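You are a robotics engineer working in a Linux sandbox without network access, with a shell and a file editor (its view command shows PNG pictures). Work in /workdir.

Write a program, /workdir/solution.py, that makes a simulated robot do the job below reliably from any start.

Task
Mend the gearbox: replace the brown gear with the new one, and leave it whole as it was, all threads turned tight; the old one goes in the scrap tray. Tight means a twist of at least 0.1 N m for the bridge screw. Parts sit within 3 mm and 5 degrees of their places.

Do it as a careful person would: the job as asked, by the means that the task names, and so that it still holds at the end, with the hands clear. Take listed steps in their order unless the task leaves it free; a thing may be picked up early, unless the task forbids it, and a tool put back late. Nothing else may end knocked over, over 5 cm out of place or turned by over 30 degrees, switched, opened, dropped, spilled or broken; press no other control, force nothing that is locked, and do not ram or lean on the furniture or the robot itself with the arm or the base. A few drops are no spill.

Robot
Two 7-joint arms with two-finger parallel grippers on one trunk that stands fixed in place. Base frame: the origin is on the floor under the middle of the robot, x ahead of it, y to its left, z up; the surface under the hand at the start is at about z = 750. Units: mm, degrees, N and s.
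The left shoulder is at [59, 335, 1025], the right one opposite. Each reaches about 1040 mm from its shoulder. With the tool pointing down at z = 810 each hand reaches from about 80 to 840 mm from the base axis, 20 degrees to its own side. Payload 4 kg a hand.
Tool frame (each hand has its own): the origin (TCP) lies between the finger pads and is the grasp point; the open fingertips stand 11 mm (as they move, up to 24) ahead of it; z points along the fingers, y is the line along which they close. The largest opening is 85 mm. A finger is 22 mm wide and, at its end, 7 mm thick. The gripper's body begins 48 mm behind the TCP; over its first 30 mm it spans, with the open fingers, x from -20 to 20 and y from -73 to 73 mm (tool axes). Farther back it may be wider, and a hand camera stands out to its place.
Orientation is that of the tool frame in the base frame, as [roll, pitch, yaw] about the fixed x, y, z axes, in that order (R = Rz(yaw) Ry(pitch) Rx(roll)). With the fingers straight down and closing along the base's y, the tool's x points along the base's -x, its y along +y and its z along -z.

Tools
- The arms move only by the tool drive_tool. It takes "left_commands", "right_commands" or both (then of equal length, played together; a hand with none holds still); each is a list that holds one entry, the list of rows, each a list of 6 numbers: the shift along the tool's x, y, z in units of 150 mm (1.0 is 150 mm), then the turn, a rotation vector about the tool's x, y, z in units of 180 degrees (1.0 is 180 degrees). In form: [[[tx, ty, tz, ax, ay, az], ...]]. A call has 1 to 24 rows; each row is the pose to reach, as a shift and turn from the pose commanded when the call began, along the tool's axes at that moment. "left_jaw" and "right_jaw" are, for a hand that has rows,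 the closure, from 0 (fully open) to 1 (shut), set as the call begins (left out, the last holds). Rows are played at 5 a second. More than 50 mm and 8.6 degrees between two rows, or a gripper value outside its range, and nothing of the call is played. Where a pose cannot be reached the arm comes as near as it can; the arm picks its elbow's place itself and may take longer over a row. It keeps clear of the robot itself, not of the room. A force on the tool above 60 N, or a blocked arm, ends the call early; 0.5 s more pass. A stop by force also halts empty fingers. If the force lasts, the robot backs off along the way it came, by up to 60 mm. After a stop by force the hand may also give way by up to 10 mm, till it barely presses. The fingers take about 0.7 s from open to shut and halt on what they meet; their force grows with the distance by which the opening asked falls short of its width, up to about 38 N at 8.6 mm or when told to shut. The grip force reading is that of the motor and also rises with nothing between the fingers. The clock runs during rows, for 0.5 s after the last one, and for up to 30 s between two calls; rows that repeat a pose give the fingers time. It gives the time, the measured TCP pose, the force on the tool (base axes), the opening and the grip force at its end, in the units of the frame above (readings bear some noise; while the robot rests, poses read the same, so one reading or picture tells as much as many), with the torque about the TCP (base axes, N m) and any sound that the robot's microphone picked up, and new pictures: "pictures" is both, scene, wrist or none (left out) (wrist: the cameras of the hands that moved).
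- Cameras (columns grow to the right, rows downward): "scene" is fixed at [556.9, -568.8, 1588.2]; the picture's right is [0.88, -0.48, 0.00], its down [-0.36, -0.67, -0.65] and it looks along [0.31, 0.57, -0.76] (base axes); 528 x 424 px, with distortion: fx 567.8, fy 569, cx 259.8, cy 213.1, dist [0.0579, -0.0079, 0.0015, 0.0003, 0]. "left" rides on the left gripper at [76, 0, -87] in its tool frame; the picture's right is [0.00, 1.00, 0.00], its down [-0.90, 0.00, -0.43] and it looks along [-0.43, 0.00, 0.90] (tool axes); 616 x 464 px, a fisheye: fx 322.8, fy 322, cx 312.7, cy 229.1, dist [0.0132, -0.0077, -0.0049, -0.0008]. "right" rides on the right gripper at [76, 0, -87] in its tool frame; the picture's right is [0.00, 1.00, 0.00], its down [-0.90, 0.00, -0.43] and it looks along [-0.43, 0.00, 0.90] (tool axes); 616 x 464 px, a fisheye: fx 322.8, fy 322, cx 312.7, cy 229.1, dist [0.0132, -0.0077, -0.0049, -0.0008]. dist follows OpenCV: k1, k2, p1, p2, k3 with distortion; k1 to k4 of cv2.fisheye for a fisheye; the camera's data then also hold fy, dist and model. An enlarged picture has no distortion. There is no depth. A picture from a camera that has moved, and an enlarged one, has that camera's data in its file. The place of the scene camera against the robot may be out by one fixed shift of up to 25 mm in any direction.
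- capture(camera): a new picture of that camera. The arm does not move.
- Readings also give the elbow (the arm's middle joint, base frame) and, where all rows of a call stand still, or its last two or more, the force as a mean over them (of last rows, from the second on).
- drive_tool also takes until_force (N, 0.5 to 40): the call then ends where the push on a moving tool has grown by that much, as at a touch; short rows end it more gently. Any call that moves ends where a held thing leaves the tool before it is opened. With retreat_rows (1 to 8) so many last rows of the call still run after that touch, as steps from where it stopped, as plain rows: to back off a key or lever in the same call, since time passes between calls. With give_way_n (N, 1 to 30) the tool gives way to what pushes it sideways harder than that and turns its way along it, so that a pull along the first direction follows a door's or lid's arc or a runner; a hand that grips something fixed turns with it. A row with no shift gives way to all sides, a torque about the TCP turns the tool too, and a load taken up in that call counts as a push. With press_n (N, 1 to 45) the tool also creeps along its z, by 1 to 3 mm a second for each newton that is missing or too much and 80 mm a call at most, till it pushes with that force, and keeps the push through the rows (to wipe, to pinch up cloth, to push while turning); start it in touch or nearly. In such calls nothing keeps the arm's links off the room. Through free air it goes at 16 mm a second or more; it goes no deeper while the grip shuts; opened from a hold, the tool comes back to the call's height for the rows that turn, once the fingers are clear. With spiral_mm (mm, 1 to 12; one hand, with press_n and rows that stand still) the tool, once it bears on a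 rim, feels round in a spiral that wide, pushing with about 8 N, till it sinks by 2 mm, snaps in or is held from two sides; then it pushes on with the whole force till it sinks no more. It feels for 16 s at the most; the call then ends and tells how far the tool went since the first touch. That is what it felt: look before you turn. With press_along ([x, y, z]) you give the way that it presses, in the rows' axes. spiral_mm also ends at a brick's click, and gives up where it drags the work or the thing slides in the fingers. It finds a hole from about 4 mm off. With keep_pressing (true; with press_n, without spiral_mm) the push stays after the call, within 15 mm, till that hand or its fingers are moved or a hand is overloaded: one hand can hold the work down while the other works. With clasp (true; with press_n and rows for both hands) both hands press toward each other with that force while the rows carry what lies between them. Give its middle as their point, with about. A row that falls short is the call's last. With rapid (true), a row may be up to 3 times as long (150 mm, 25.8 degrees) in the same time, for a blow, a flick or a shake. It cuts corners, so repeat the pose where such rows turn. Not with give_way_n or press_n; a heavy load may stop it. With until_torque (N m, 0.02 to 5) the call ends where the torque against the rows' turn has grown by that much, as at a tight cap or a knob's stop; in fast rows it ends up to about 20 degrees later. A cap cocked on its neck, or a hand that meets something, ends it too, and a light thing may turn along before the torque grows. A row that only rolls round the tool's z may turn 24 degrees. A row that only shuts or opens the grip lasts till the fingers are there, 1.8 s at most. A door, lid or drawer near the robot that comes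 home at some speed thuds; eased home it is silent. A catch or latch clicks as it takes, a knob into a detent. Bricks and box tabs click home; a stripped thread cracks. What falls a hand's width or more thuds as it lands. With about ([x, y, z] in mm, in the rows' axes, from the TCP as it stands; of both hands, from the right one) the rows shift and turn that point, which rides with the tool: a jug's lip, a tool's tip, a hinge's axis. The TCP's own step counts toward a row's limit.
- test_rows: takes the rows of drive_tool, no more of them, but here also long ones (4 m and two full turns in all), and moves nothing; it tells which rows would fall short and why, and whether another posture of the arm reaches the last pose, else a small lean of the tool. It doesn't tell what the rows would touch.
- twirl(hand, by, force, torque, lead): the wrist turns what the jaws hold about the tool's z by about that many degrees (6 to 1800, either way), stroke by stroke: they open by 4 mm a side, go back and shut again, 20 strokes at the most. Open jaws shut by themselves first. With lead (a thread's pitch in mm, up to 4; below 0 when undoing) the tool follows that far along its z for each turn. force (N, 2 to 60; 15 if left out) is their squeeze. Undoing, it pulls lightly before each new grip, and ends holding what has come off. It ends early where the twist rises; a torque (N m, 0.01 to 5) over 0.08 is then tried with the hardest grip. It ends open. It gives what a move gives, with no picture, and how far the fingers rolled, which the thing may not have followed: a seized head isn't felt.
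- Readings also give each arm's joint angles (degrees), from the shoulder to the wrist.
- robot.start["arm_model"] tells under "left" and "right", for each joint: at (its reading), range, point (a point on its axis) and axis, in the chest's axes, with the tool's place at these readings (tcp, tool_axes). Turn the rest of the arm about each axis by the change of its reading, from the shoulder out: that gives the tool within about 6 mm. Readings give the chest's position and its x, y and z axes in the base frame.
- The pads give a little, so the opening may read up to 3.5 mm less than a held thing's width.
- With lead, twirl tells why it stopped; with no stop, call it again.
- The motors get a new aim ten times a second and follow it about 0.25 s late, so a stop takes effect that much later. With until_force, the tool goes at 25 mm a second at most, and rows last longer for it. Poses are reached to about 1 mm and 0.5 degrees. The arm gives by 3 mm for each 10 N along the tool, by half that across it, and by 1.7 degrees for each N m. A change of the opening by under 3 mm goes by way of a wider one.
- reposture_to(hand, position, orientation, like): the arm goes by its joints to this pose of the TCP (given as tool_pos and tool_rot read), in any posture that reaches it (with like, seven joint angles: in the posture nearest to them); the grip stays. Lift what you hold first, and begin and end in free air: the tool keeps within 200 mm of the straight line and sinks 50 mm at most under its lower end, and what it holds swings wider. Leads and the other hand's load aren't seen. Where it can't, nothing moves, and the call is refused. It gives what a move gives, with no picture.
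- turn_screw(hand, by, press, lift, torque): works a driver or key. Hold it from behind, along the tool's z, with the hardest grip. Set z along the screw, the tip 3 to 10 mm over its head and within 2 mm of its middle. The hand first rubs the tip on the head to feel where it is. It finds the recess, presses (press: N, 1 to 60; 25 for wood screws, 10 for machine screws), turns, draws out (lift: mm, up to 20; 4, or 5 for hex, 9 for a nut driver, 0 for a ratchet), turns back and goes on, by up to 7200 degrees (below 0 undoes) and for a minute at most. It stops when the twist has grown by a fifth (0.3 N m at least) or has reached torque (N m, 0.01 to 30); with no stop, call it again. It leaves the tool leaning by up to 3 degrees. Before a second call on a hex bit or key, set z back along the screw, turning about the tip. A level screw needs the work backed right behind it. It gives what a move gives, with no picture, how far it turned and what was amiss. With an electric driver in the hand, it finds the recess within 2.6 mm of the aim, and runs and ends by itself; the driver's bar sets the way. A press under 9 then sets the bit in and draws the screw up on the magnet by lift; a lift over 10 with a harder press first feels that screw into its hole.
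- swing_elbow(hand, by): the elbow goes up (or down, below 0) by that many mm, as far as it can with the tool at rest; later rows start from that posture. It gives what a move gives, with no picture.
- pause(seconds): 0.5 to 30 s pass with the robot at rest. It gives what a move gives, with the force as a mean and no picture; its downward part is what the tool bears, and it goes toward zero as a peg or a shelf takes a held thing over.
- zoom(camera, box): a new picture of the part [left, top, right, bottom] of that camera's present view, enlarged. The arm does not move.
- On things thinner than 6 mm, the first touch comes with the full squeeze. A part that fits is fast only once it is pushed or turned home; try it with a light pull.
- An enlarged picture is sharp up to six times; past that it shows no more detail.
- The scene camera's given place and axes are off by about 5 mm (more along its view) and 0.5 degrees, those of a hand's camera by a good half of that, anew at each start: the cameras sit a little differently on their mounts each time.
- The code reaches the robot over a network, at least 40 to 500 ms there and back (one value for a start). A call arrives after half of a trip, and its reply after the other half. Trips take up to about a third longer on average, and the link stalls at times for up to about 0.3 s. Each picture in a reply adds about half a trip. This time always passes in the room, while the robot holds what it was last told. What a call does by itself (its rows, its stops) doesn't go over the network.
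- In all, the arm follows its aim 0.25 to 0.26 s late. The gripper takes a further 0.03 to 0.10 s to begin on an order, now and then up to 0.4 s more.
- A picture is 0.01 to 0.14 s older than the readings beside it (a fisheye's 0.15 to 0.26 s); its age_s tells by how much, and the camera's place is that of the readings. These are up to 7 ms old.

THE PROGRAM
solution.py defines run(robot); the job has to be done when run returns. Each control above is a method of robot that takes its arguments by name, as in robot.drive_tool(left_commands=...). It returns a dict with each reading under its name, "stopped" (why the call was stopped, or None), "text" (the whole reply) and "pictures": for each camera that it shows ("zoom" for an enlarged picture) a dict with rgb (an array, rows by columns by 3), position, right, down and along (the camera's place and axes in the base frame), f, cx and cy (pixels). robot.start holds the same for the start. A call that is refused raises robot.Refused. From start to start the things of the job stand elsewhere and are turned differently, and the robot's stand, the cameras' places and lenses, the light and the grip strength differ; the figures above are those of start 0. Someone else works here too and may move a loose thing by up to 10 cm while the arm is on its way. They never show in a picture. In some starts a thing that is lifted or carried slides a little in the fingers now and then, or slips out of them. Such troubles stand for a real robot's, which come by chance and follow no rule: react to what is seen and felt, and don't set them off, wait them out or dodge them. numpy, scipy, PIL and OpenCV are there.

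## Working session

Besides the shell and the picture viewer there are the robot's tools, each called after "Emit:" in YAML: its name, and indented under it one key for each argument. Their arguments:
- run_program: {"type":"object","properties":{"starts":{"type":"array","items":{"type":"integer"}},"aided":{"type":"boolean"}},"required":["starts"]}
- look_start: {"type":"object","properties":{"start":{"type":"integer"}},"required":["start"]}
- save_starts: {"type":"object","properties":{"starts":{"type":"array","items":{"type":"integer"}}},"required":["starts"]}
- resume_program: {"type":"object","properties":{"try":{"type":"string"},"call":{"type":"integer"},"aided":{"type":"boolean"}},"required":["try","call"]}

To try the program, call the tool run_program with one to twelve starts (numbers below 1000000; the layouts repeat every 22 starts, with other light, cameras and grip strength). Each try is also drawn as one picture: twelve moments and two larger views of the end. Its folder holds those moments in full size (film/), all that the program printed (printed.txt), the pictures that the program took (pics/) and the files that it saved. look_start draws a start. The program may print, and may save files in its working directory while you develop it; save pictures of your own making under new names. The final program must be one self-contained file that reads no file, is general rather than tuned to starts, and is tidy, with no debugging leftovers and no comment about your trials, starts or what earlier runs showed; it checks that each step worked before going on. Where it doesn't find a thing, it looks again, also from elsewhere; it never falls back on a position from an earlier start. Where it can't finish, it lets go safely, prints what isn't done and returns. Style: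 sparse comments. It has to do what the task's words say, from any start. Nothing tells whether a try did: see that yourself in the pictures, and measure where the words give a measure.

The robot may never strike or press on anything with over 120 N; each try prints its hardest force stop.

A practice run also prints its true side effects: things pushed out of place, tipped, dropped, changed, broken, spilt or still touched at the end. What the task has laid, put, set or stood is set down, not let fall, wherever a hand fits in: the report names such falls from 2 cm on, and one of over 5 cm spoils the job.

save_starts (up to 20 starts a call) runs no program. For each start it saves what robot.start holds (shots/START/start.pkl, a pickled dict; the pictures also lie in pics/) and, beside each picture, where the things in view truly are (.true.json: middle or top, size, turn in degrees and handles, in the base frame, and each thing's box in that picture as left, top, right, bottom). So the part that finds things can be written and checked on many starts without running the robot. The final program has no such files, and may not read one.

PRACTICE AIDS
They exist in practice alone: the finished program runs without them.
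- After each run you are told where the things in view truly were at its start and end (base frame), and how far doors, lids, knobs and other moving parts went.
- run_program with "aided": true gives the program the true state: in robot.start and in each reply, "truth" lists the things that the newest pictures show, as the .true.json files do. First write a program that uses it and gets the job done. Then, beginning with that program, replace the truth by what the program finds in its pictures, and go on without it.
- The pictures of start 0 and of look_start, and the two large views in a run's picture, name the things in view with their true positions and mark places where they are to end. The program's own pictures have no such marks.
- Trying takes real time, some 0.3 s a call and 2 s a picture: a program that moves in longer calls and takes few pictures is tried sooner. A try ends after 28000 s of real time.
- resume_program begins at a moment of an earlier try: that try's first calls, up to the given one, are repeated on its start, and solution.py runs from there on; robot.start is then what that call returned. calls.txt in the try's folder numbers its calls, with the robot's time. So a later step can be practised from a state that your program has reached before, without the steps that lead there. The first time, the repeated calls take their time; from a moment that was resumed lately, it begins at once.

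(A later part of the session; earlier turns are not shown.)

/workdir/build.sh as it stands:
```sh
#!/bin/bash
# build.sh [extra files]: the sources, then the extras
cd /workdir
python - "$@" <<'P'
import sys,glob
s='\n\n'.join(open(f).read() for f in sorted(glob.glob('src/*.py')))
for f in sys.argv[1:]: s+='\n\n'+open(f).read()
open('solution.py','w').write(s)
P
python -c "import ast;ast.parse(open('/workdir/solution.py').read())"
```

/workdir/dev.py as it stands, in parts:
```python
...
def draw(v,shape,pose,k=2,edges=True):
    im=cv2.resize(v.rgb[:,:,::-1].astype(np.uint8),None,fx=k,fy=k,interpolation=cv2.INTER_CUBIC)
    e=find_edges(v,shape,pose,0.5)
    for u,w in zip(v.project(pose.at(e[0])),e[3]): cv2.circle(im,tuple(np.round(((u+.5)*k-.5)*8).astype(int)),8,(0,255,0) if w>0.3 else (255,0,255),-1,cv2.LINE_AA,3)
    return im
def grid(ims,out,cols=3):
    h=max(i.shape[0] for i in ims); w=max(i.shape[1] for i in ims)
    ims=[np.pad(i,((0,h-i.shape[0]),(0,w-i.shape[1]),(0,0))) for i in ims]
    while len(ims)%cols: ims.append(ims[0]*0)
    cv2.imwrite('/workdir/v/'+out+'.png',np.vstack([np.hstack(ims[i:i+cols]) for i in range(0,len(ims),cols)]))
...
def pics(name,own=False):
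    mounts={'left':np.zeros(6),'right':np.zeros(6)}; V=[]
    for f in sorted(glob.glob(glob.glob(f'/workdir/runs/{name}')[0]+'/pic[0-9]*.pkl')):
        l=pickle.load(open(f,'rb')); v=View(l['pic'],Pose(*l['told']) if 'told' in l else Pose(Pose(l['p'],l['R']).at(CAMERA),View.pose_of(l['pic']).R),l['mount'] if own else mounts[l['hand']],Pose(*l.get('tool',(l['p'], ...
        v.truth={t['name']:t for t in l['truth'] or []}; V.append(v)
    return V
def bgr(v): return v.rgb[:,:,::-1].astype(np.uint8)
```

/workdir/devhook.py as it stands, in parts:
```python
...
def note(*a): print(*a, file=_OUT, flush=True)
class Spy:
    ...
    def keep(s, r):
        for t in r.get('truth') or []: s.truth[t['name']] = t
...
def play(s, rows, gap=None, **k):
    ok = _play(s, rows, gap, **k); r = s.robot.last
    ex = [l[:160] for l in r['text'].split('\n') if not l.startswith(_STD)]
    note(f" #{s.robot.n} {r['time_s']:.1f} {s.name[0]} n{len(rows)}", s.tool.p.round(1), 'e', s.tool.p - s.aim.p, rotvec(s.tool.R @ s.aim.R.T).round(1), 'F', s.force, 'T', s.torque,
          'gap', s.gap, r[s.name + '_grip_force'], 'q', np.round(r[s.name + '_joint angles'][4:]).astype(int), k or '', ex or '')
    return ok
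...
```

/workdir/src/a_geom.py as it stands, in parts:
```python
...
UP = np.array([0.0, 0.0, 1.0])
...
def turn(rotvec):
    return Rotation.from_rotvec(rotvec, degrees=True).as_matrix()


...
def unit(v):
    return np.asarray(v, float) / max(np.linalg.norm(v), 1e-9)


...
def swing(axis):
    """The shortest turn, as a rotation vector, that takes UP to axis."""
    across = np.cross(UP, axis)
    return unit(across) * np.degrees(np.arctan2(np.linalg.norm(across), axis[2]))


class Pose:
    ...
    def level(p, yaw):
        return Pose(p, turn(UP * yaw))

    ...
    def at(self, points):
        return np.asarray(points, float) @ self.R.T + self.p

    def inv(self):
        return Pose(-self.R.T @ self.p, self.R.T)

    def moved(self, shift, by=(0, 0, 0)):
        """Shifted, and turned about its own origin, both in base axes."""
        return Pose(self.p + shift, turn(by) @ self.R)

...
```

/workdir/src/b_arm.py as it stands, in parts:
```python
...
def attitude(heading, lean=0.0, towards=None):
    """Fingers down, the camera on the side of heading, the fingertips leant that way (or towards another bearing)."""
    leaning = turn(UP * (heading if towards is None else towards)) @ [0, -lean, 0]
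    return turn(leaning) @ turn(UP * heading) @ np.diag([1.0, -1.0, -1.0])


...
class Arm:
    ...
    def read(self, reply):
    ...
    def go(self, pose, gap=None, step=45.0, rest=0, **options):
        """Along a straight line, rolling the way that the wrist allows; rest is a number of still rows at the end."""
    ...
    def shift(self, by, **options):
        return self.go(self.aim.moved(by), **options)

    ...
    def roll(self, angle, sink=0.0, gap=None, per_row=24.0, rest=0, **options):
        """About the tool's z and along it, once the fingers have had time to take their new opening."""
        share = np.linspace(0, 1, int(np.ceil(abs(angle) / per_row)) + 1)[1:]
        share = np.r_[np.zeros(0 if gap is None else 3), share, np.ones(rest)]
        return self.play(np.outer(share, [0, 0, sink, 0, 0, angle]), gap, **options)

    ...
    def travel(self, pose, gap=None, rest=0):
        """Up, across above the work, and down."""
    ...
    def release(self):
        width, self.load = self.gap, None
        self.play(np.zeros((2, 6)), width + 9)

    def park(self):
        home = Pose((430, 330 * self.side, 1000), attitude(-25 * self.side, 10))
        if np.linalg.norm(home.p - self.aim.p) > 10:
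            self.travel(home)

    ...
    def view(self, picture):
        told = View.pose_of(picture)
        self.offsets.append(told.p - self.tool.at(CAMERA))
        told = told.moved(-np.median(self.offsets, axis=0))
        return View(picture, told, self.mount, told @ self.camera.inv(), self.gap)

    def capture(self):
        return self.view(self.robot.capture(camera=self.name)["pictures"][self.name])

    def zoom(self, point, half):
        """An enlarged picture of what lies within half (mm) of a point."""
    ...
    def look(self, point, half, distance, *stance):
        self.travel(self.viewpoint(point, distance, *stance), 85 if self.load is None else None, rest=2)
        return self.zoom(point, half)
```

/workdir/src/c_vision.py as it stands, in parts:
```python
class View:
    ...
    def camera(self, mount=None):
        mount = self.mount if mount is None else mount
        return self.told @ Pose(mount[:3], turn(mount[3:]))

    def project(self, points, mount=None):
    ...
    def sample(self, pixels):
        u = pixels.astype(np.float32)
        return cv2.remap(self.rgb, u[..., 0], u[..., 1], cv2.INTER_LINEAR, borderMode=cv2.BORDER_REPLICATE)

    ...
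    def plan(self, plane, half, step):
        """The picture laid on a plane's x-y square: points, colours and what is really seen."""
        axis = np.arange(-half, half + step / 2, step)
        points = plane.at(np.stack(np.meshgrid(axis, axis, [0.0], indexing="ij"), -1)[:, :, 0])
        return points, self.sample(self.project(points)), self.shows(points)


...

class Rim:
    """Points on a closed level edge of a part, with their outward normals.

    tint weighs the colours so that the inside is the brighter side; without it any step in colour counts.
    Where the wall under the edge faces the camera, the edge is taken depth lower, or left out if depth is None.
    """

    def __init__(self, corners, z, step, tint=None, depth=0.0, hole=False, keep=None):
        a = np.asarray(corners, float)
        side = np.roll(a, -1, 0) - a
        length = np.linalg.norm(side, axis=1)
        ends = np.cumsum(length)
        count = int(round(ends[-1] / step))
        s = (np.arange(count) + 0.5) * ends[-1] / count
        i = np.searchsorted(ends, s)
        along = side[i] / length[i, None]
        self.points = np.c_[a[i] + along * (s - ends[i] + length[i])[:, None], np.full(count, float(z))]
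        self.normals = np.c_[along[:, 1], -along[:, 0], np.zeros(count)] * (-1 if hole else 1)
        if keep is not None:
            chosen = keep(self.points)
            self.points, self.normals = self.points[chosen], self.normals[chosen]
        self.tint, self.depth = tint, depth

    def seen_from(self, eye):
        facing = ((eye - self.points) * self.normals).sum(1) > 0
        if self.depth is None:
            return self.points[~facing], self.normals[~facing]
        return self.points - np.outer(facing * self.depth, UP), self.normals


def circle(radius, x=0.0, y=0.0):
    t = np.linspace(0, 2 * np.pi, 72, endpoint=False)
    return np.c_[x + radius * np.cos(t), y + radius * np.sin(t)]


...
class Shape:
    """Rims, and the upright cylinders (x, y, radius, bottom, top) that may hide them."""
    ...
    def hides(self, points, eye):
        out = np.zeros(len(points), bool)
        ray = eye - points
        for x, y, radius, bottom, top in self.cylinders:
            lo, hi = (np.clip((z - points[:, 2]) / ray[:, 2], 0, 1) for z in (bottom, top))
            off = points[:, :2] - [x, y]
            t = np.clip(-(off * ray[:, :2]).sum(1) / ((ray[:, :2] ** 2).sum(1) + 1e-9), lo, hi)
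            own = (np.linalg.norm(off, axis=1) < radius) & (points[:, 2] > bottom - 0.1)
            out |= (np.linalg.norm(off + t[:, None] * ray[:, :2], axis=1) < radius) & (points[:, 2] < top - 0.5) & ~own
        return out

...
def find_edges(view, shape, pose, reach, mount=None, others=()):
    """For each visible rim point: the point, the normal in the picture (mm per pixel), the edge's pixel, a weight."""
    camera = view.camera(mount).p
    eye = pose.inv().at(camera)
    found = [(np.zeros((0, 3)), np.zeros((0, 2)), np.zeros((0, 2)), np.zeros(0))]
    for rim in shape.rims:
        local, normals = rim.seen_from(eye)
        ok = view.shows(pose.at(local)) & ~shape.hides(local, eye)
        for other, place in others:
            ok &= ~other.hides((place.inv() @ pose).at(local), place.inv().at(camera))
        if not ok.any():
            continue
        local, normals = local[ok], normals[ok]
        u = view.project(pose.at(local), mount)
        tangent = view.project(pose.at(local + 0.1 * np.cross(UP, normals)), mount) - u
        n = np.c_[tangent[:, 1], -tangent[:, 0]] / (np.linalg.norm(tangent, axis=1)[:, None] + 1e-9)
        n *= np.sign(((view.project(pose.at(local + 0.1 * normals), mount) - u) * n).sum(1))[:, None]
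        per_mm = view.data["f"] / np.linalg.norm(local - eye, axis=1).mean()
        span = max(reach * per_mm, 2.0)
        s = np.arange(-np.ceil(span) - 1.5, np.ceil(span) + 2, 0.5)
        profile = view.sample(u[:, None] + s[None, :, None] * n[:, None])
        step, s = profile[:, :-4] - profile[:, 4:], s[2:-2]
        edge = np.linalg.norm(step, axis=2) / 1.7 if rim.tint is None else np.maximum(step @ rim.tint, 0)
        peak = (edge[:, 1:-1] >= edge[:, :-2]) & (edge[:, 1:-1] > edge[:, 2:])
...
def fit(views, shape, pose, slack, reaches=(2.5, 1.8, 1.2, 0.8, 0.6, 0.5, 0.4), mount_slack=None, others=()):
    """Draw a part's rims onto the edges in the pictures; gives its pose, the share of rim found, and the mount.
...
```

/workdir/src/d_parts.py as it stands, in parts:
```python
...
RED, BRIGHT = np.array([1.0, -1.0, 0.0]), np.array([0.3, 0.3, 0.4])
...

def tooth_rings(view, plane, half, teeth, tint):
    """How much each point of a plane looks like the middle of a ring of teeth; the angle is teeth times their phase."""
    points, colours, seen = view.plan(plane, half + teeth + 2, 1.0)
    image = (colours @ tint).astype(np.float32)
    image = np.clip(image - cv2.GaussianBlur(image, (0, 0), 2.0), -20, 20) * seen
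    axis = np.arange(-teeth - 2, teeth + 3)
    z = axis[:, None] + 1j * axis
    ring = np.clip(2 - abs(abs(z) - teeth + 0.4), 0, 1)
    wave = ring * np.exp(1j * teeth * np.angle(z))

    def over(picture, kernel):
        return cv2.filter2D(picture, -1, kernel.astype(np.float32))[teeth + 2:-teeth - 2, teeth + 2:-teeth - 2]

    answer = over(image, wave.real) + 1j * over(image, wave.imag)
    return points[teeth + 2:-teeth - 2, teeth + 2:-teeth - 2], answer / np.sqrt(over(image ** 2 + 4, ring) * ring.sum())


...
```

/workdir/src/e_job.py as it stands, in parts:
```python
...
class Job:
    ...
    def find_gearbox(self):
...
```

View /workdir/v/a.png

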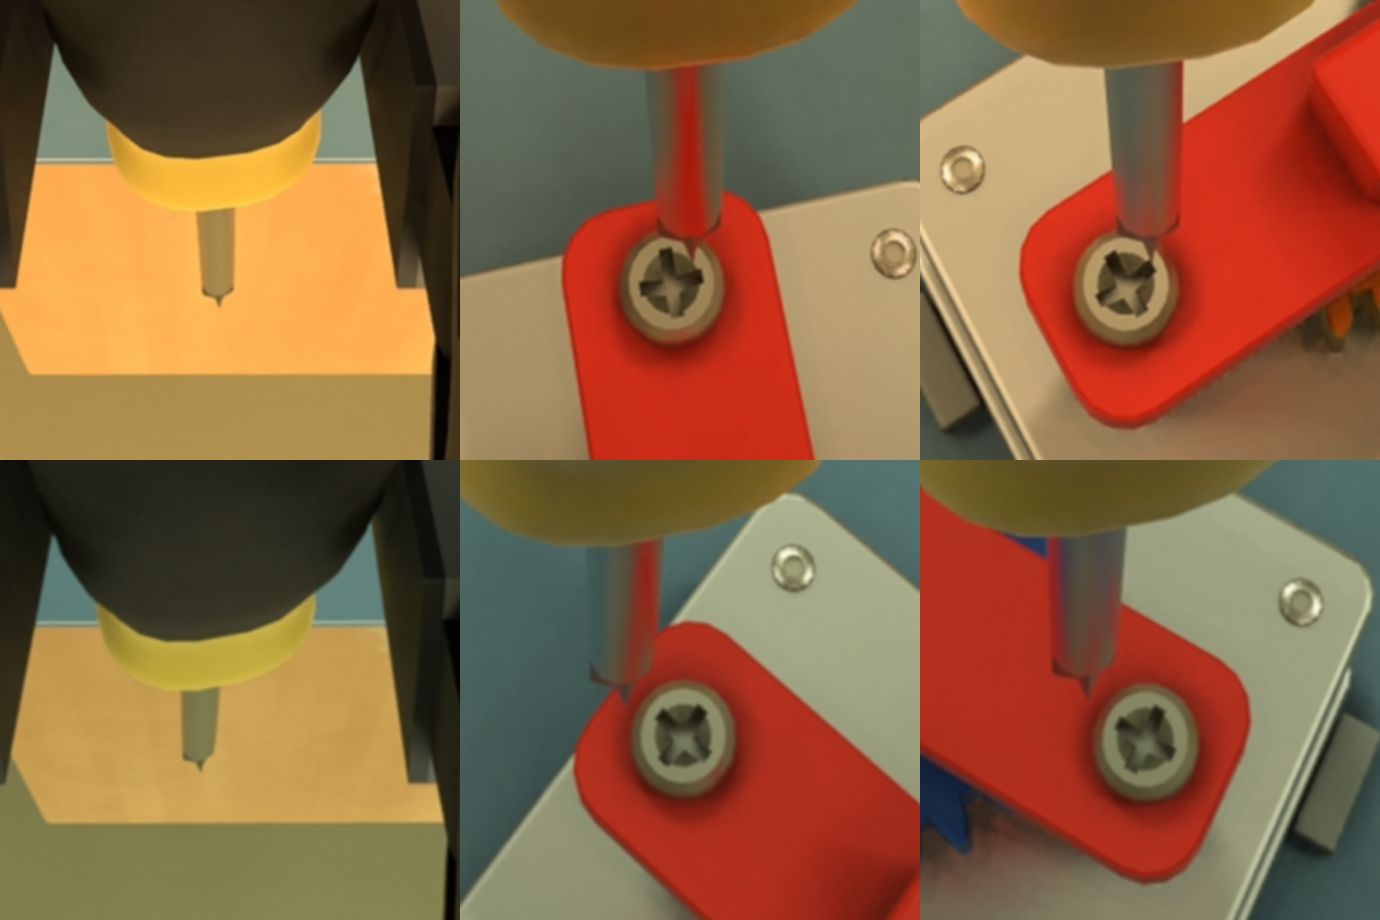

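```bash
cd /workdir && grep -h "stopped in" runs/017_start8/log.txt runs/017_start3/log.txt | grep until_torque | sed -E 's/.*until_torque//' ; cat > t9.py <<'E'
exec(open('dev.py').read())
V=pics('015_start8',True)
lying=Pose(np.array([646,28,849.])+[-75,-290,-85], turn([-86.7,0,0]))
ims=[]
for v in [V[4],V[6],V[8]]:
    eye=lying.inv().at(v.camera().p); n=unit([eye[0],eye[1],0]); w=np.cross(UP,n)
    s=np.arange(90,215,0.1); t=np.arange(-25,25,0.1)
    P=s[None,:,None]*UP+t[:,None,None]*w
    im=v.sample(v.project(lying.at(P)))[:,:,::-1].astype(np.uint8).copy()
    for k in range(100,215,10): cv2.line(im,((k-90)*10,0),((k-90)*10,40),(255,255,255)); cv2.putText(im,str(k),((k-90)*10-12,55),0,0.45,(255,255,255))
    for r in (-17,-15,-13,13,15,17): cv2.line(im,(0,250+r*10),(1250,250+r*10),(255,0,255))
    ims.append(im); print(eye)
grid(ims,'a',1)
E
python t9.py
```

```text
': 0.22} ['stopped in row 6 (left hand): the torque grew by the amount asked; the commanded pose is now the measured one']
': 0.22} ['stopped in row 8 (left hand): the torque grew by the amount asked; the commanded pose is now the measured one']
': 0.22} ['stopped in row 8 (right hand): the torque grew by the amount asked; the commanded pose is now the measured one']
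[   0.68 -218.83  119.15]
[ -59.16 -209.86  114.85]
[ -59.1  -209.96  114.82]
```

View /workdir/v/a.png

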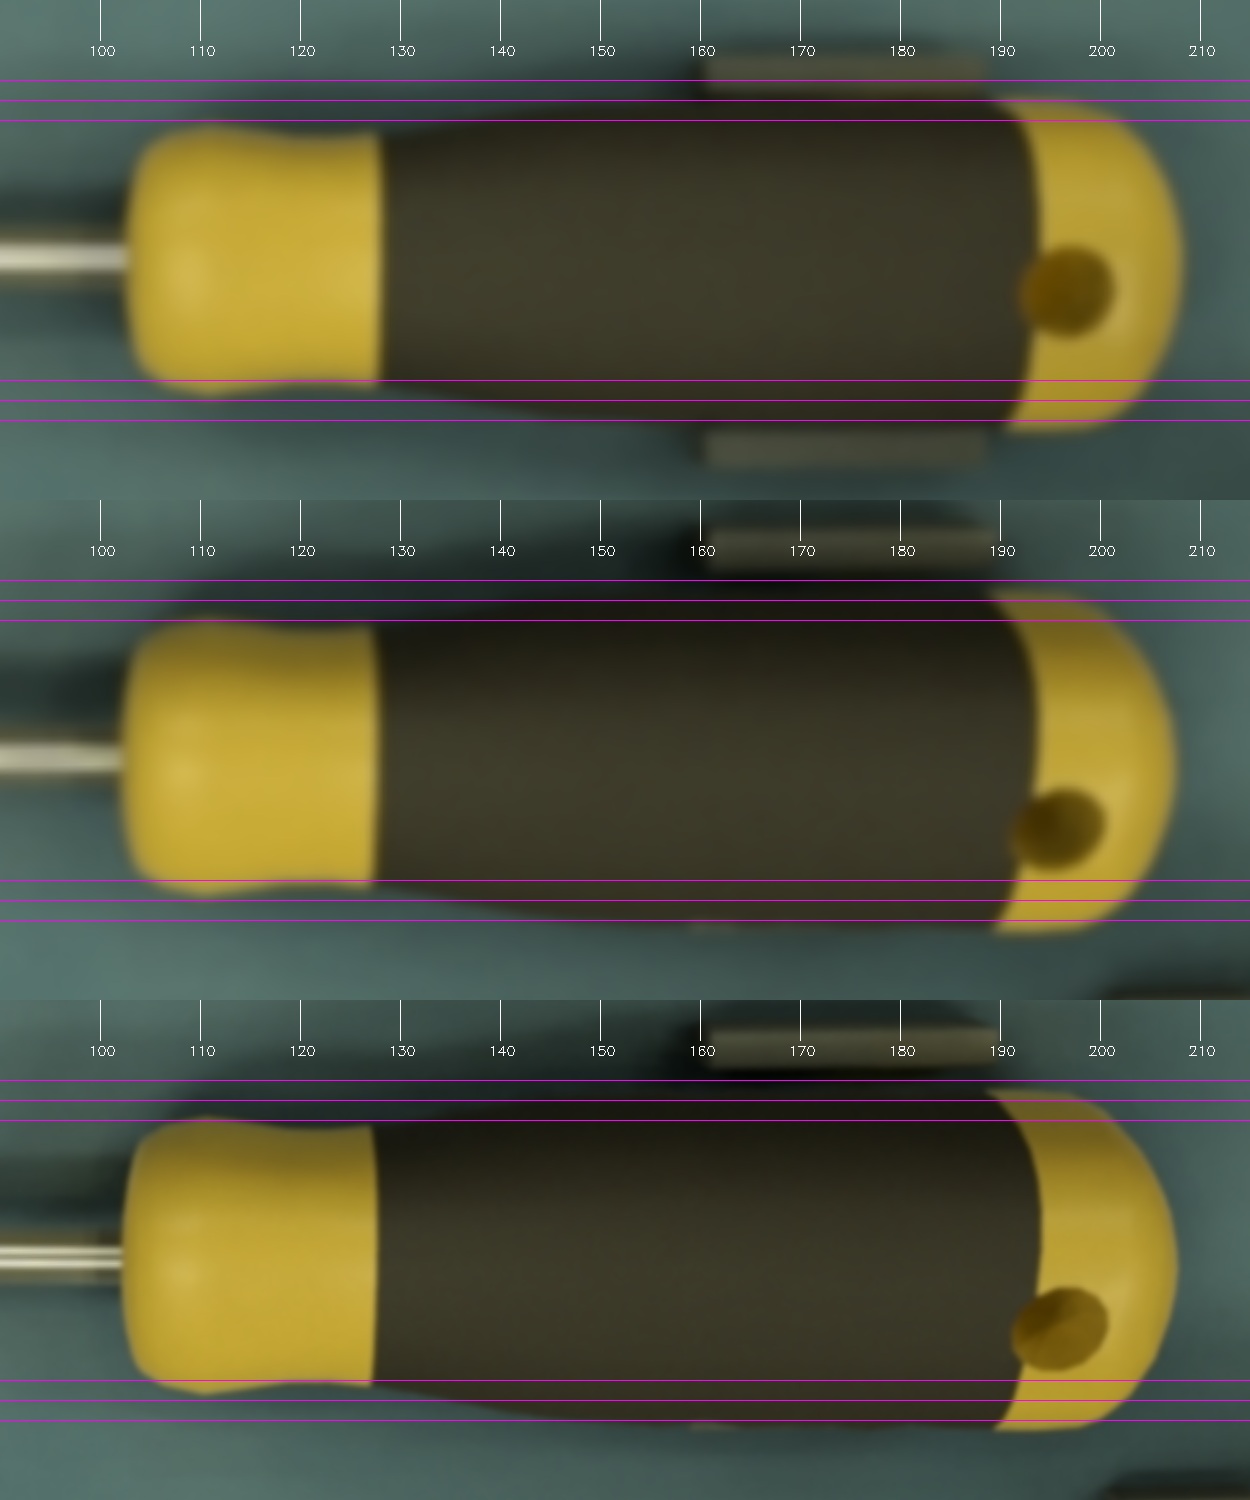

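```bash
cd /workdir && cat > x4.py <<'E'
def _exp(job):
    job.find_gearbox(); arm = job.arm; box = arm.box; r = arm.robot
    def truth():
        arm.capture(); return [t for t in r.fresh['truth'] if 'screwdriver' in t['name']]
    arm.look(box.at([-75, -170, -80]), 170, 280, box.yaw, 25)
    for s, lean, deep in ((146, 24, 13.5), (116, 13, 13.5), (130, 13, 13), (146, 13, 12), (116, 24, 15), (146, 24, 13.5), (116, 13, 13.5)):
        t = truth()[0]
        lying = Pose(t['centre'], turn(UP * (t['yaw'] + 90))) @ Pose([-0.7, -102, -9], turn([-86.7, 0, 0]))
        R = turn(UP * (t['yaw'] + 90)) @ attitude(90, -lean)
        grip = Pose(lying.at(UP * s) - R[:, 2] * deep, R)
        note('TRY', s, lean, deep, t['centre'], t['yaw'], t['tilt'])
        arm.travel(grip.moved(UP * 30), 45); arm.go(grip, step=3, until_force=5)
        arm.play(np.zeros((5, 6)), 0)
        for up in (3, 10, 20):
            arm.shift(UP * up, step=5, rest=3)
        t = truth()[0]; note('UP', t['centre'], t['yaw'], t['tilt'])
        arm.zoom(lying.at(UP * 60) + UP * 33, 70)
        arm.shift(UP * -38, step=3, until_force=3); arm.release(); arm.shift(UP * 50, rest=2)
    arm.park()
Job.steps = lambda job: [('exp', lambda: _exp(job))]
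Job.recover = lambda job: 1 / 0
E
./build.sh devhook.py x4.py
```

```text
(no output)
```

Emit:
run_program:
  starts: [4,3]
  aided: true

```text
start 4: the program ran to its end; ended at 161 s after 107 calls; force stops 0; side effects: none; picture: runs/020_start4/film.png
truly, at the start (base frame, mm): new gear middle [663.0, -268.0, 773.0], turned -57.0 degrees; blue output gear middle [596.0, -106.0, 832.0], turned 3.0 degrees; red bearing bridge middle [596.0, -72.0, 852.0], turned -90.0 degrees; bridge screw middle [596.0, 0.0, 844.0], turned -90.0 degrees; bridge screw middle [596.0, -144.0, 844.0], turned -90.0 degrees; brown gear middle [596.0, -68.0, 827.0], turned 84.0 degrees; drive scrap top [590.0, 192.0, 762.0], turned -90.0 degrees; yellow cross screwdriver middle [522.0, -260.0, 773.0], turned -90.0 degrees; gearbox frame middle [596.0, -72.0, 803.0], turned -90.0 degrees; repair board middle [570.0, -70.0, 759.0], turned -90.0 degrees; scrap tray middle [590.0, 192.0, 770.0], turned -90.0 degrees; ball bearing middle [735.0, -250.0, 753.0], turned -90.0 degrees; tight bore of the green idler wheel middle [750.0, -310.0, 758.0], slid to 0.0 (shut 0.0, open 5.0); green idler wheel middle [750.0, -310.0, 756.0], turned -90.0 degrees; parts scale tare button middle [739.0, -165.0, 769.0], slid to -0.0 (shut 0.0, open 2.0)
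truly, at the end (base frame, mm): new gear middle [663.0, -268.0, 773.0], turned -57.0 degrees; blue output gear middle [596.0, -106.0, 832.0], turned 3.0 degrees; red bearing bridge middle [596.0, -72.0, 852.0], turned -90.0 degrees; bridge screw middle [596.0, 0.0, 844.0], turned -90.0 degrees; bridge screw middle [596.0, -144.0, 844.0], turned -90.0 degrees; brown gear middle [596.0, -68.0, 827.0], turned 84.0 degrees; drive scrap top [590.0, 192.0, 762.0], turned -90.0 degrees; yellow cross screwdriver middle [522.0, -263.0, 773.0], turned -91.0 degrees; scrap tray middle [590.0, 192.0, 770.0], turned -90.0 degrees; gearbox frame middle [596.0, -72.0, 803.0], turned -90.0 degrees; repair board middle [570.0, -70.0, 759.0], turned -90.0 degrees; thumb nut middle [750.0, 310.0, 764.0], turned -63.0 degrees; ball bearing middle [735.0, -250.0, 753.0], turned -90.0 degrees; tight bore of the green idler wheel middle [750.0, -310.0, 758.0], slid to 0.0 (shut 0.0, open 5.0); green idler wheel middle [750.0, -310.0, 756.0], turned -90.0 degrees; clamp plate middle [750.0, 310.0, 762.0], turned -63.0 degrees
truly, parts that move: tight bore of the green idler wheel slides from 0 (shut) to 5 (open) mm: 0 at the start, 0 to 0 on the way, 0 at the end; parts scale tare button slides from 0 (shut) to 2 (open) mm: -0 at the start, -0 to -0 on the way, -0 at the end

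start 3: the program ran to its end; ended at 163 s after 109 calls; force stops 0; side effects: none; picture: runs/020_start3/film.png
truly, at the start (base frame, mm): new gear middle [768.0, -271.0, 773.0], turned 95.0 degrees; blue output gear middle [696.0, -56.0, 832.0], turned 3.0 degrees; red bearing bridge middle [696.0, -22.0, 852.0], turned -90.0 degrees; bridge screw middle [696.0, 50.0, 844.0], turned -90.0 degrees; bridge screw middle [696.0, -94.0, 844.0], turned -90.0 degrees; brown gear middle [696.0, -18.0, 827.0], turned 84.0 degrees; drive scrap top [690.0, 242.0, 762.0], turned -90.0 degrees; yellow cross screwdriver middle [622.0, -210.0, 773.0], turned -90.0 degrees; gearbox frame middle [696.0, -22.0, 803.0], turned -90.0 degrees
truly, at the end (base frame, mm): new gear middle [768.0, -271.0, 773.0], turned 95.0 degrees; blue output gear middle [696.0, -56.0, 832.0], turned 3.0 degrees; red bearing bridge middle [696.0, -22.0, 852.0], turned -90.0 degrees; bridge screw middle [696.0, 50.0, 844.0], turned -90.0 degrees; bridge screw middle [696.0, -94.0, 844.0], turned -90.0 degrees; brown gear middle [696.0, -18.0, 827.0], turned 84.0 degrees; drive scrap top [690.0, 242.0, 762.0], turned -90.0 degrees; yellow cross screwdriver middle [621.0, -210.0, 773.0], turned -89.0 degrees; scrap tray middle [690.0, 242.0, 770.0], turned -90.0 degrees
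truly, parts that move: parts scale tare button slides from 0 (shut) to 2 (open) mm: -0 at the start, -0 to -0 on the way, -0 at the end; tight bore of the green idler wheel slides from 0 (shut) to 5 (open) mm: 0 at the start, 0 to 0 on the way, 0 at the end
```

```bash
cd /workdir && for s in 4 3; do python - <<E
import re
line=''
for l in open('runs/020_start$s/log.txt'):
    if l.startswith('TRY'): print(line); line=l.strip()+' | '
    elif l.startswith('UP'): line+=l.strip()+' | '
    elif line and 'gap' in l:
        m=re.search(r'\[ *([-\d.]+) +([-\d.]+) +([-\d.]+) *\] e.*gap ([\d.]+)',l); line+=m.group(4)+('!' if 'stopped' in l else '')+' '
print(line)
E
done; cat > t9.py <<'E'
exec(open('dev.py').read())
V=pics('020_start4',True)
Z=[v for v in V[5:] if v.rgb.shape[0]==v.rgb.shape[1]]
grid([cv2.resize(bgr(v),(400,400)) for v in Z[:6]],'a',3)
E
python t9.py
```

```text
TRY 146 24 13.5 [522.0, -260.0, 773.0] -90.0 0 | 45.3 45.3 45.3 33.1 33.1 33.1 33.1 UP [522.0, -260.0, 806.0] -90.0 0 | 33.1! 42.3 42.3 
TRY 116 13 13.5 [521.0, -260.0, 773.0] -90.0 0 | 42.3 45.2 45.2 45.2 27.6 27.6 27.6 27.6 UP [520.0, -261.0, 806.0] -90.0 2 | 27.6! 36.7 36.7 
TRY 130 13 13 [521.0, -260.0, 773.0] -90.0 0 | 45.0 45.0 30.7 30.7 30.7 30.7 UP [521.0, -261.0, 805.0] -90.0 2 | 30.7! 40.4 40.4 
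TRY 146 13 12 [521.0, -261.0, 773.0] -90.0 0 | 45.3 45.3 33.4 33.4 33.4 33.4 UP [522.0, -261.0, 806.0] -89.0 1 | 33.4! 43.0 42.8 
TRY 116 24 15 [522.0, -261.0, 773.0] -89.0 0 | 42.8 44.9 44.9 44.9 27.4 27.4 27.4 27.4 UP [521.0, -262.0, 806.0] -89.0 0 | 27.4! 36.6 36.6 
TRY 146 24 13.5 [522.0, -263.0, 773.0] -89.0 0 | 36.6 45.3 45.3 45.3 32.8 32.8 32.8 32.8 UP [520.0, -263.0, 807.0] -91.0 0 | 32.8! 41.8 41.8 
TRY 116 13 13.5 [521.0, -263.0, 773.0] -91.0 0 | 41.8 44.6 44.6 44.6 26.9 26.9 26.9 26.9 UP [522.0, -262.0, 805.0] -91.0 0 | 26.9! 36.0 36.0 36.0 36.0 

TRY 146 24 13.5 [622.0, -210.0, 773.0] -90.0 0 | 45.2 45.2 45.2 33.2 33.2 33.2 33.2 UP [622.0, -210.0, 805.0] -90.0 1 | 33.2! 42.0 42.0 
TRY 116 13 13.5 [621.0, -210.0, 773.0] -90.0 0 | 42.0 45.3 45.3 45.3 27.4 27.4 27.4 27.4 UP [620.0, -210.0, 805.0] -90.0 0 | 27.4! 36.1 36.1 
TRY 130 13 13 [621.0, -211.0, 773.0] -90.0 0 | 45.0 45.0 30.8 30.8 30.8 30.8 UP [622.0, -211.0, 807.0] -90.0 0 | 30.8! 40.4 40.4 
TRY 146 13 12 [622.0, -210.0, 773.0] -89.0 0 | 40.4 45.2 45.2 45.2 33.0 33.0 33.0 33.0 UP [620.0, -210.0, 806.0] -89.0 3 | 33.0! 41.8 41.8 
TRY 116 24 15 [622.0, -210.0, 773.0] -89.0 0 | 41.8 44.8 44.8 44.8 27.2 27.2 27.2 27.2 UP [621.0, -210.0, 807.0] -89.0 0 | 27.2! 36.4 36.4 
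TRY 146 24 13.5 [621.0, -210.0, 773.0] -89.0 0 | 36.4 45.3 45.3 45.3 33.3 33.3 33.3 33.3 UP [621.0, -210.0, 806.0] -89.0 1 | 33.3! 42.1 42.1 
TRY 116 13 13.5 [622.0, -210.0, 773.0] -89.0 0 | 42.1 45.4 45.4 45.0 27.0 27.0 27.0 27.0 UP [620.0, -210.0, 805.0] -89.0 3 | 27.0! 35.6 35.6 35.6 35.6 
```

View /workdir/v/a.png

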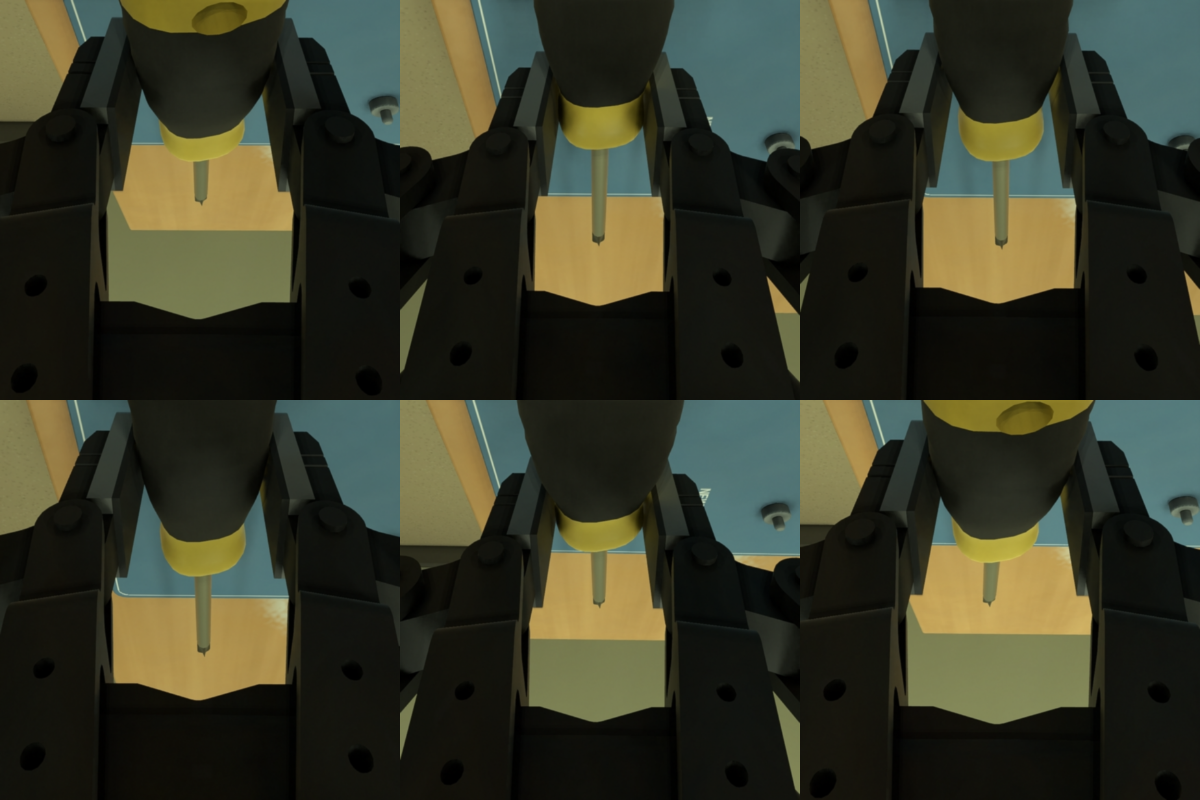

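```bash
cd /workdir && cp -r src src_014 && python - <<'E'
import re
def sub(path, old, new, n=1):
    s=open(path).read(); assert s.count(old)>=1, (path, old); assert n!=1 or s.count(old)==1, (path, old, s.count(old)); open(path,'w').write(s.replace(old,new))

# vision
v='src/c_vision.py'
sub(v,'''class Rim:
''','''def stations_along(corners, step):
    """Evenly spaced places on a closed polygon, as the index of a side and the share of the way along it."""
    length = np.linalg.norm(np.roll(corners, -1, 0) - corners, axis=1)
    ends = np.cumsum(length)
    count = int(round(ends[-1] / step))
    s = (np.arange(count) + 0.5) * ends[-1] / count
    i = np.searchsorted(ends, s)
    return i, (1 - (ends[i] - s) / length[i])[:, None]


class Rim:
''')
sub(v,'''        a = np.asarray(corners, float)
        side = np.roll(a, -1, 0) - a
        length = np.linalg.norm(side, axis=1)
        ends = np.cumsum(length)
        count = int(round(ends[-1] / step))
        s = (np.arange(count) + 0.5) * ends[-1] / count
        i = np.searchsorted(ends, s)
        along = side[i] / length[i, None]
        self.points = np.c_[a[i] + along * (s - ends[i] + length[i])[:, None], np.full(count, float(z))]
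        self.normals = np.c_[along[:, 1], -along[:, 0], np.zeros(count)] * (-1 if hole else 1)
        if keep is not None:
            chosen = keep(self.points)
            self.points, self.normals = self.points[chosen], self.normals[chosen]
        self.tint, self.depth = tint, depth

    def seen_from(self, eye):
        facing = ((eye - self.points) * self.normals).sum(1) > 0
        if self.depth is None:
            return self.points[~facing], self.normals[~facing]
        return self.points - np.outer(facing * self.depth, UP), self.normals
''','''        corners = np.c_[corners, np.full(len(corners), float(z))]
        i, share = stations_along(corners, step)
        side = (np.roll(corners, -1, 0) - corners)[i]
        self.points, self.tangents = corners[i] + share * side, unit(side)
        self.normals = np.cross(self.tangents, UP) * (-1 if hole else 1)
        self.tint, self.depth = tint, depth

    def seen_from(self, eye):
        facing = ((eye - self.points) * self.normals).sum(1) > 0
        if self.depth is None:
            return self.points[~facing], self.normals[~facing], self.tangents[~facing]
        return self.points - np.outer(facing * self.depth, UP), self.normals, self.tangents


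class Outline:
    """The outline of a round, convex piece about the z axis, given by (z, radius) pairs; it serves like a rim."""

    def __init__(self, profile, step, tint=None):
        self.points = np.vstack([np.c_[circle(radius), np.full(72, z)] for z, radius in profile])
        self.step, self.tint = step, tint

    def seen_from(self, eye):
        middle = self.points.mean(0)
        rays = (self.points - eye) @ turn(swing(unit(middle - eye)))
        flat = rays[:, :2] / rays[:, 2:] * np.linalg.norm(middle - eye)
        hull = cv2.convexHull(flat.astype(np.float32), returnPoints=False).ravel()
        i, share = stations_along(flat[hull], self.step)
        side = (self.points[np.roll(hull, -1)] - self.points[hull])[i]
        points = self.points[hull[i]] + share * side
        return points, unit(points - middle), unit(side)
''')
sub(v,'depth=0.0, hole=False, keep=None):','depth=0.0, hole=False):')
sub(v,'''            lo, hi = (np.clip((z - points[:, 2]) / ray[:, 2], 0, 1) for z in (bottom, top))
''','''            lo, hi = np.sort([np.clip((z - points[:, 2]) / (ray[:, 2] + 1e-9), 0, 1) for z in (bottom, top)], axis=0)
''')
sub(v,'''            out |= (np.linalg.norm(off + t[:, None] * ray[:, :2], axis=1) < radius) & (points[:, 2] < top - 0.5) & ~own
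''','''            crossed = (np.linalg.norm(off + t[:, None] * ray[:, :2], axis=1) < radius) & (lo < hi)
            out |= crossed & (points[:, 2] < top - 0.5) & ~own
''')
sub(v,'local, normals = rim.seen_from(eye)','local, normals, tangents = rim.seen_from(eye)')
sub(v,'local, normals = local[ok], normals[ok]','local, normals, tangents = local[ok], normals[ok], tangents[ok]')
sub(v,'local + 0.1 * np.cross(UP, normals)','local + 0.1 * tangents')
sub(v,'n = np.c_[tangent[:, 1], -tangent[:, 0]] / (np.linalg.norm(tangent, axis=1)[:, None] + 1e-9)','n = unit(np.c_[tangent[:, 1], -tangent[:, 0]])')
sub('src/a_geom.py','return np.asarray(v, float) / max(np.linalg.norm(v), 1e-9)','return np.asarray(v, float) / np.maximum(np.linalg.norm(v, axis=-1, keepdims=True), 1e-9)')

d='src/d_parts.py'
sub(d,'''

def tooth_rings(''','''
# The screwdriver's frame: origin in its yellow collar, where it is held, z towards the cap, x down as it lies.
TIP, CAP = -118.0, 79.0
YELLOW = np.array([0.4, 0.5, -0.9])
DRIVER = Shape(
    [Outline(((TIP, 0.9), (TIP + 4, 2.6), (TIP + 16, 2.8)), 0.4, -BRIGHT),
     Outline(((TIP + 16, 3.0), (-15, 3.0)), 1.0),
     Outline(((-15, 9.5), (-13, 12.1), (-7, 13.6), (9, 12.8)), 1.0, YELLOW),
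     Outline(((70, 17.0), (78, 16.6), (83, 13.5), (87, 7.0)), 1.5, YELLOW)],
    [(0, 0, 3.2, TIP + 16, -15), (0, 0, 13.9, -15, 9), (0, 0, 14.5, 9.2, 22), (0, 0, 17.3, 22, 87)])
DRIVER.name, DRIVER.width = "screwdriver", 27.2
DRIVER_GRIP = Pose(UP * -1 - 13.5 * attitude(0, 74)[:, 2], attitude(0, 74))


def tooth_rings(''')
open(d,'a').write('''

def driver_guesses(view, plane, half):
    """How the screwdriver may lie: two yellow spots with its dark handle between them."""
    points, colours, seen = view.plan(plane, half, 2.0)
    yellow = cv2.GaussianBlur(((colours[..., :2].min(2) - colours[..., 2]) * seen).astype(np.float32), (0, 0), 1.5)
    headings, scores = np.arange(0, 180, 4), []
    for heading in headings:
        def at(*places):
            steps = np.round(np.array(places) @ turn(UP * heading)[:2, :2].T / 2).astype(int)
            return np.array([np.roll(yellow, -step, (0, 1)) for step in steps])

        around = at((41, 25), (41, -25), (-41, 25), (-41, -25)).mean(0)
        scores.append(at((41, 0), (-41, 0)).min(0) - (at((-15, 0), (0, 0), (15, 0)).max(0) + around) / 2)
    k, *i = np.unravel_index(np.argmax(scores), np.shape(scores))
    lying = Pose((41 - CAP, 0, -1), turn([0, 86.5, 0]))
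    return [Pose.level(points[tuple(i)], headings[k] + flip) @ lying for flip in (0, 180)]
''')
E
cat > t9.py <<'E'
exec(open('dev.py').read())
COARSE, FINE = (6, 5, 4, 3, 2, 1.5, 1, 0.7, 0.5, 0.4), (2.5, 1.8, 1.2, 0.8, 0.6, 0.5, 0.4)
import time
ims=[]
for name in ('019_start20','019_start9','019_start4','020_start3'):
    V=pics(name,True); k=8 if name=='019_start9' else 4
    t=time.time(); v=V[k]; T=v.truth['yellow cross screwdriver']
    G=driver_guesses(v,Pose(np.r_[np.array(T['centre'][:2])+[20,30],772]),200)
    F=[fit([v],DRIVER,g,(6,6,5,2,2,6),COARSE)[:2] for g in G]
    for g,(p,s) in zip(G,F): print(name,g.p,p.p,p.R[:,2]*57.3,round(s,2),T['centre'],round(time.time()-t,2))
    p=max(F,key=lambda f:f[1])[0]; ims.append(draw(v,DRIVER,p,1))
    if '019' in name:
        q,s,_=fit([V[k+1]],DRIVER,p,(4,4,2,1,1,3),COARSE); print('  close',q.p,q.R[:,2]*57.3,s)
        q,s,_=fit([v,V[k+1]],DRIVER,p,(4,4,4,1,1,3),COARSE); print('  both',q.p,q.R[:,2]*57.3,s); ims.append(draw(V[k+1],DRIVER,q,1))
grid([cv2.resize(i,(500,500)) for i in ims[:6]],'a',3)
E
python t9.py
```

```text
019_start20 [ 621.33 -289.98  771.  ] [ 621.61 -293.88  769.67] [ 0.54 57.25  2.38] 0.29 [622.0, -310.0, 773.0] 0.18
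019_start20 [ 618.67 -214.02  771.  ] [ 620.15 -217.44  768.01] [  4.19 -57.     4.15] 0.04 [622.0, -310.0, 773.0] 0.18
  close [ 621.36 -294.18  769.83] [ 0.33 57.2   3.36] 0.5103890313317636
  both [ 621.49 -294.14  769.82] [ 0.42 57.2   3.28] 0.3327718653443072
019_start9 [ 621.33 -105.98  771.  ] [622.28 -96.71 768.94] [ 0.15 57.27  1.77] 0.46 [622.0, -110.0, 773.0] 0.16
019_start9 [618.67 -30.02 771.  ] [618.03 -28.75 762.51] [  2.23 -57.23   1.69] 0.12 [622.0, -110.0, 773.0] 0.16
  close [622.03 -96.13 768.76] [-2.04 57.24  1.74] 0.07131658739838387
  both [622.25 -95.35 769.68] [ 0.12 57.27  1.69] 0.2718261824010976
019_start4 [ 523.33 -239.98  771.  ] [ 521.59 -243.26  769.9 ] [ 0.8  57.24  2.54] 0.31 [522.0, -260.0, 773.0] 0.18
019_start4 [ 520.67 -164.02  771.  ] [ 521.08 -166.59  767.92] [  3.37 -57.08   3.65] 0.04 [522.0, -260.0, 773.0] 0.18
  close [ 521.14 -243.91  770.03] [ 0.38 57.2   3.35] 0.4937886235617566
  both [ 521.57 -243.34  770.02] [ 0.7  57.21  3.19] 0.34107981393288267
020_start3 [ 621.33 -191.98  771.  ] [ 621.89 -194.45  769.71] [ 0.49 57.25  2.32] 0.28 [622.0, -210.0, 773.0] 0.14
020_start3 [ 618.67 -116.02  771.  ] [ 619.61 -117.35  765.57] [ -1.77 -57.14   3.85] 0.07 [622.0, -210.0, 773.0] 0.14
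```

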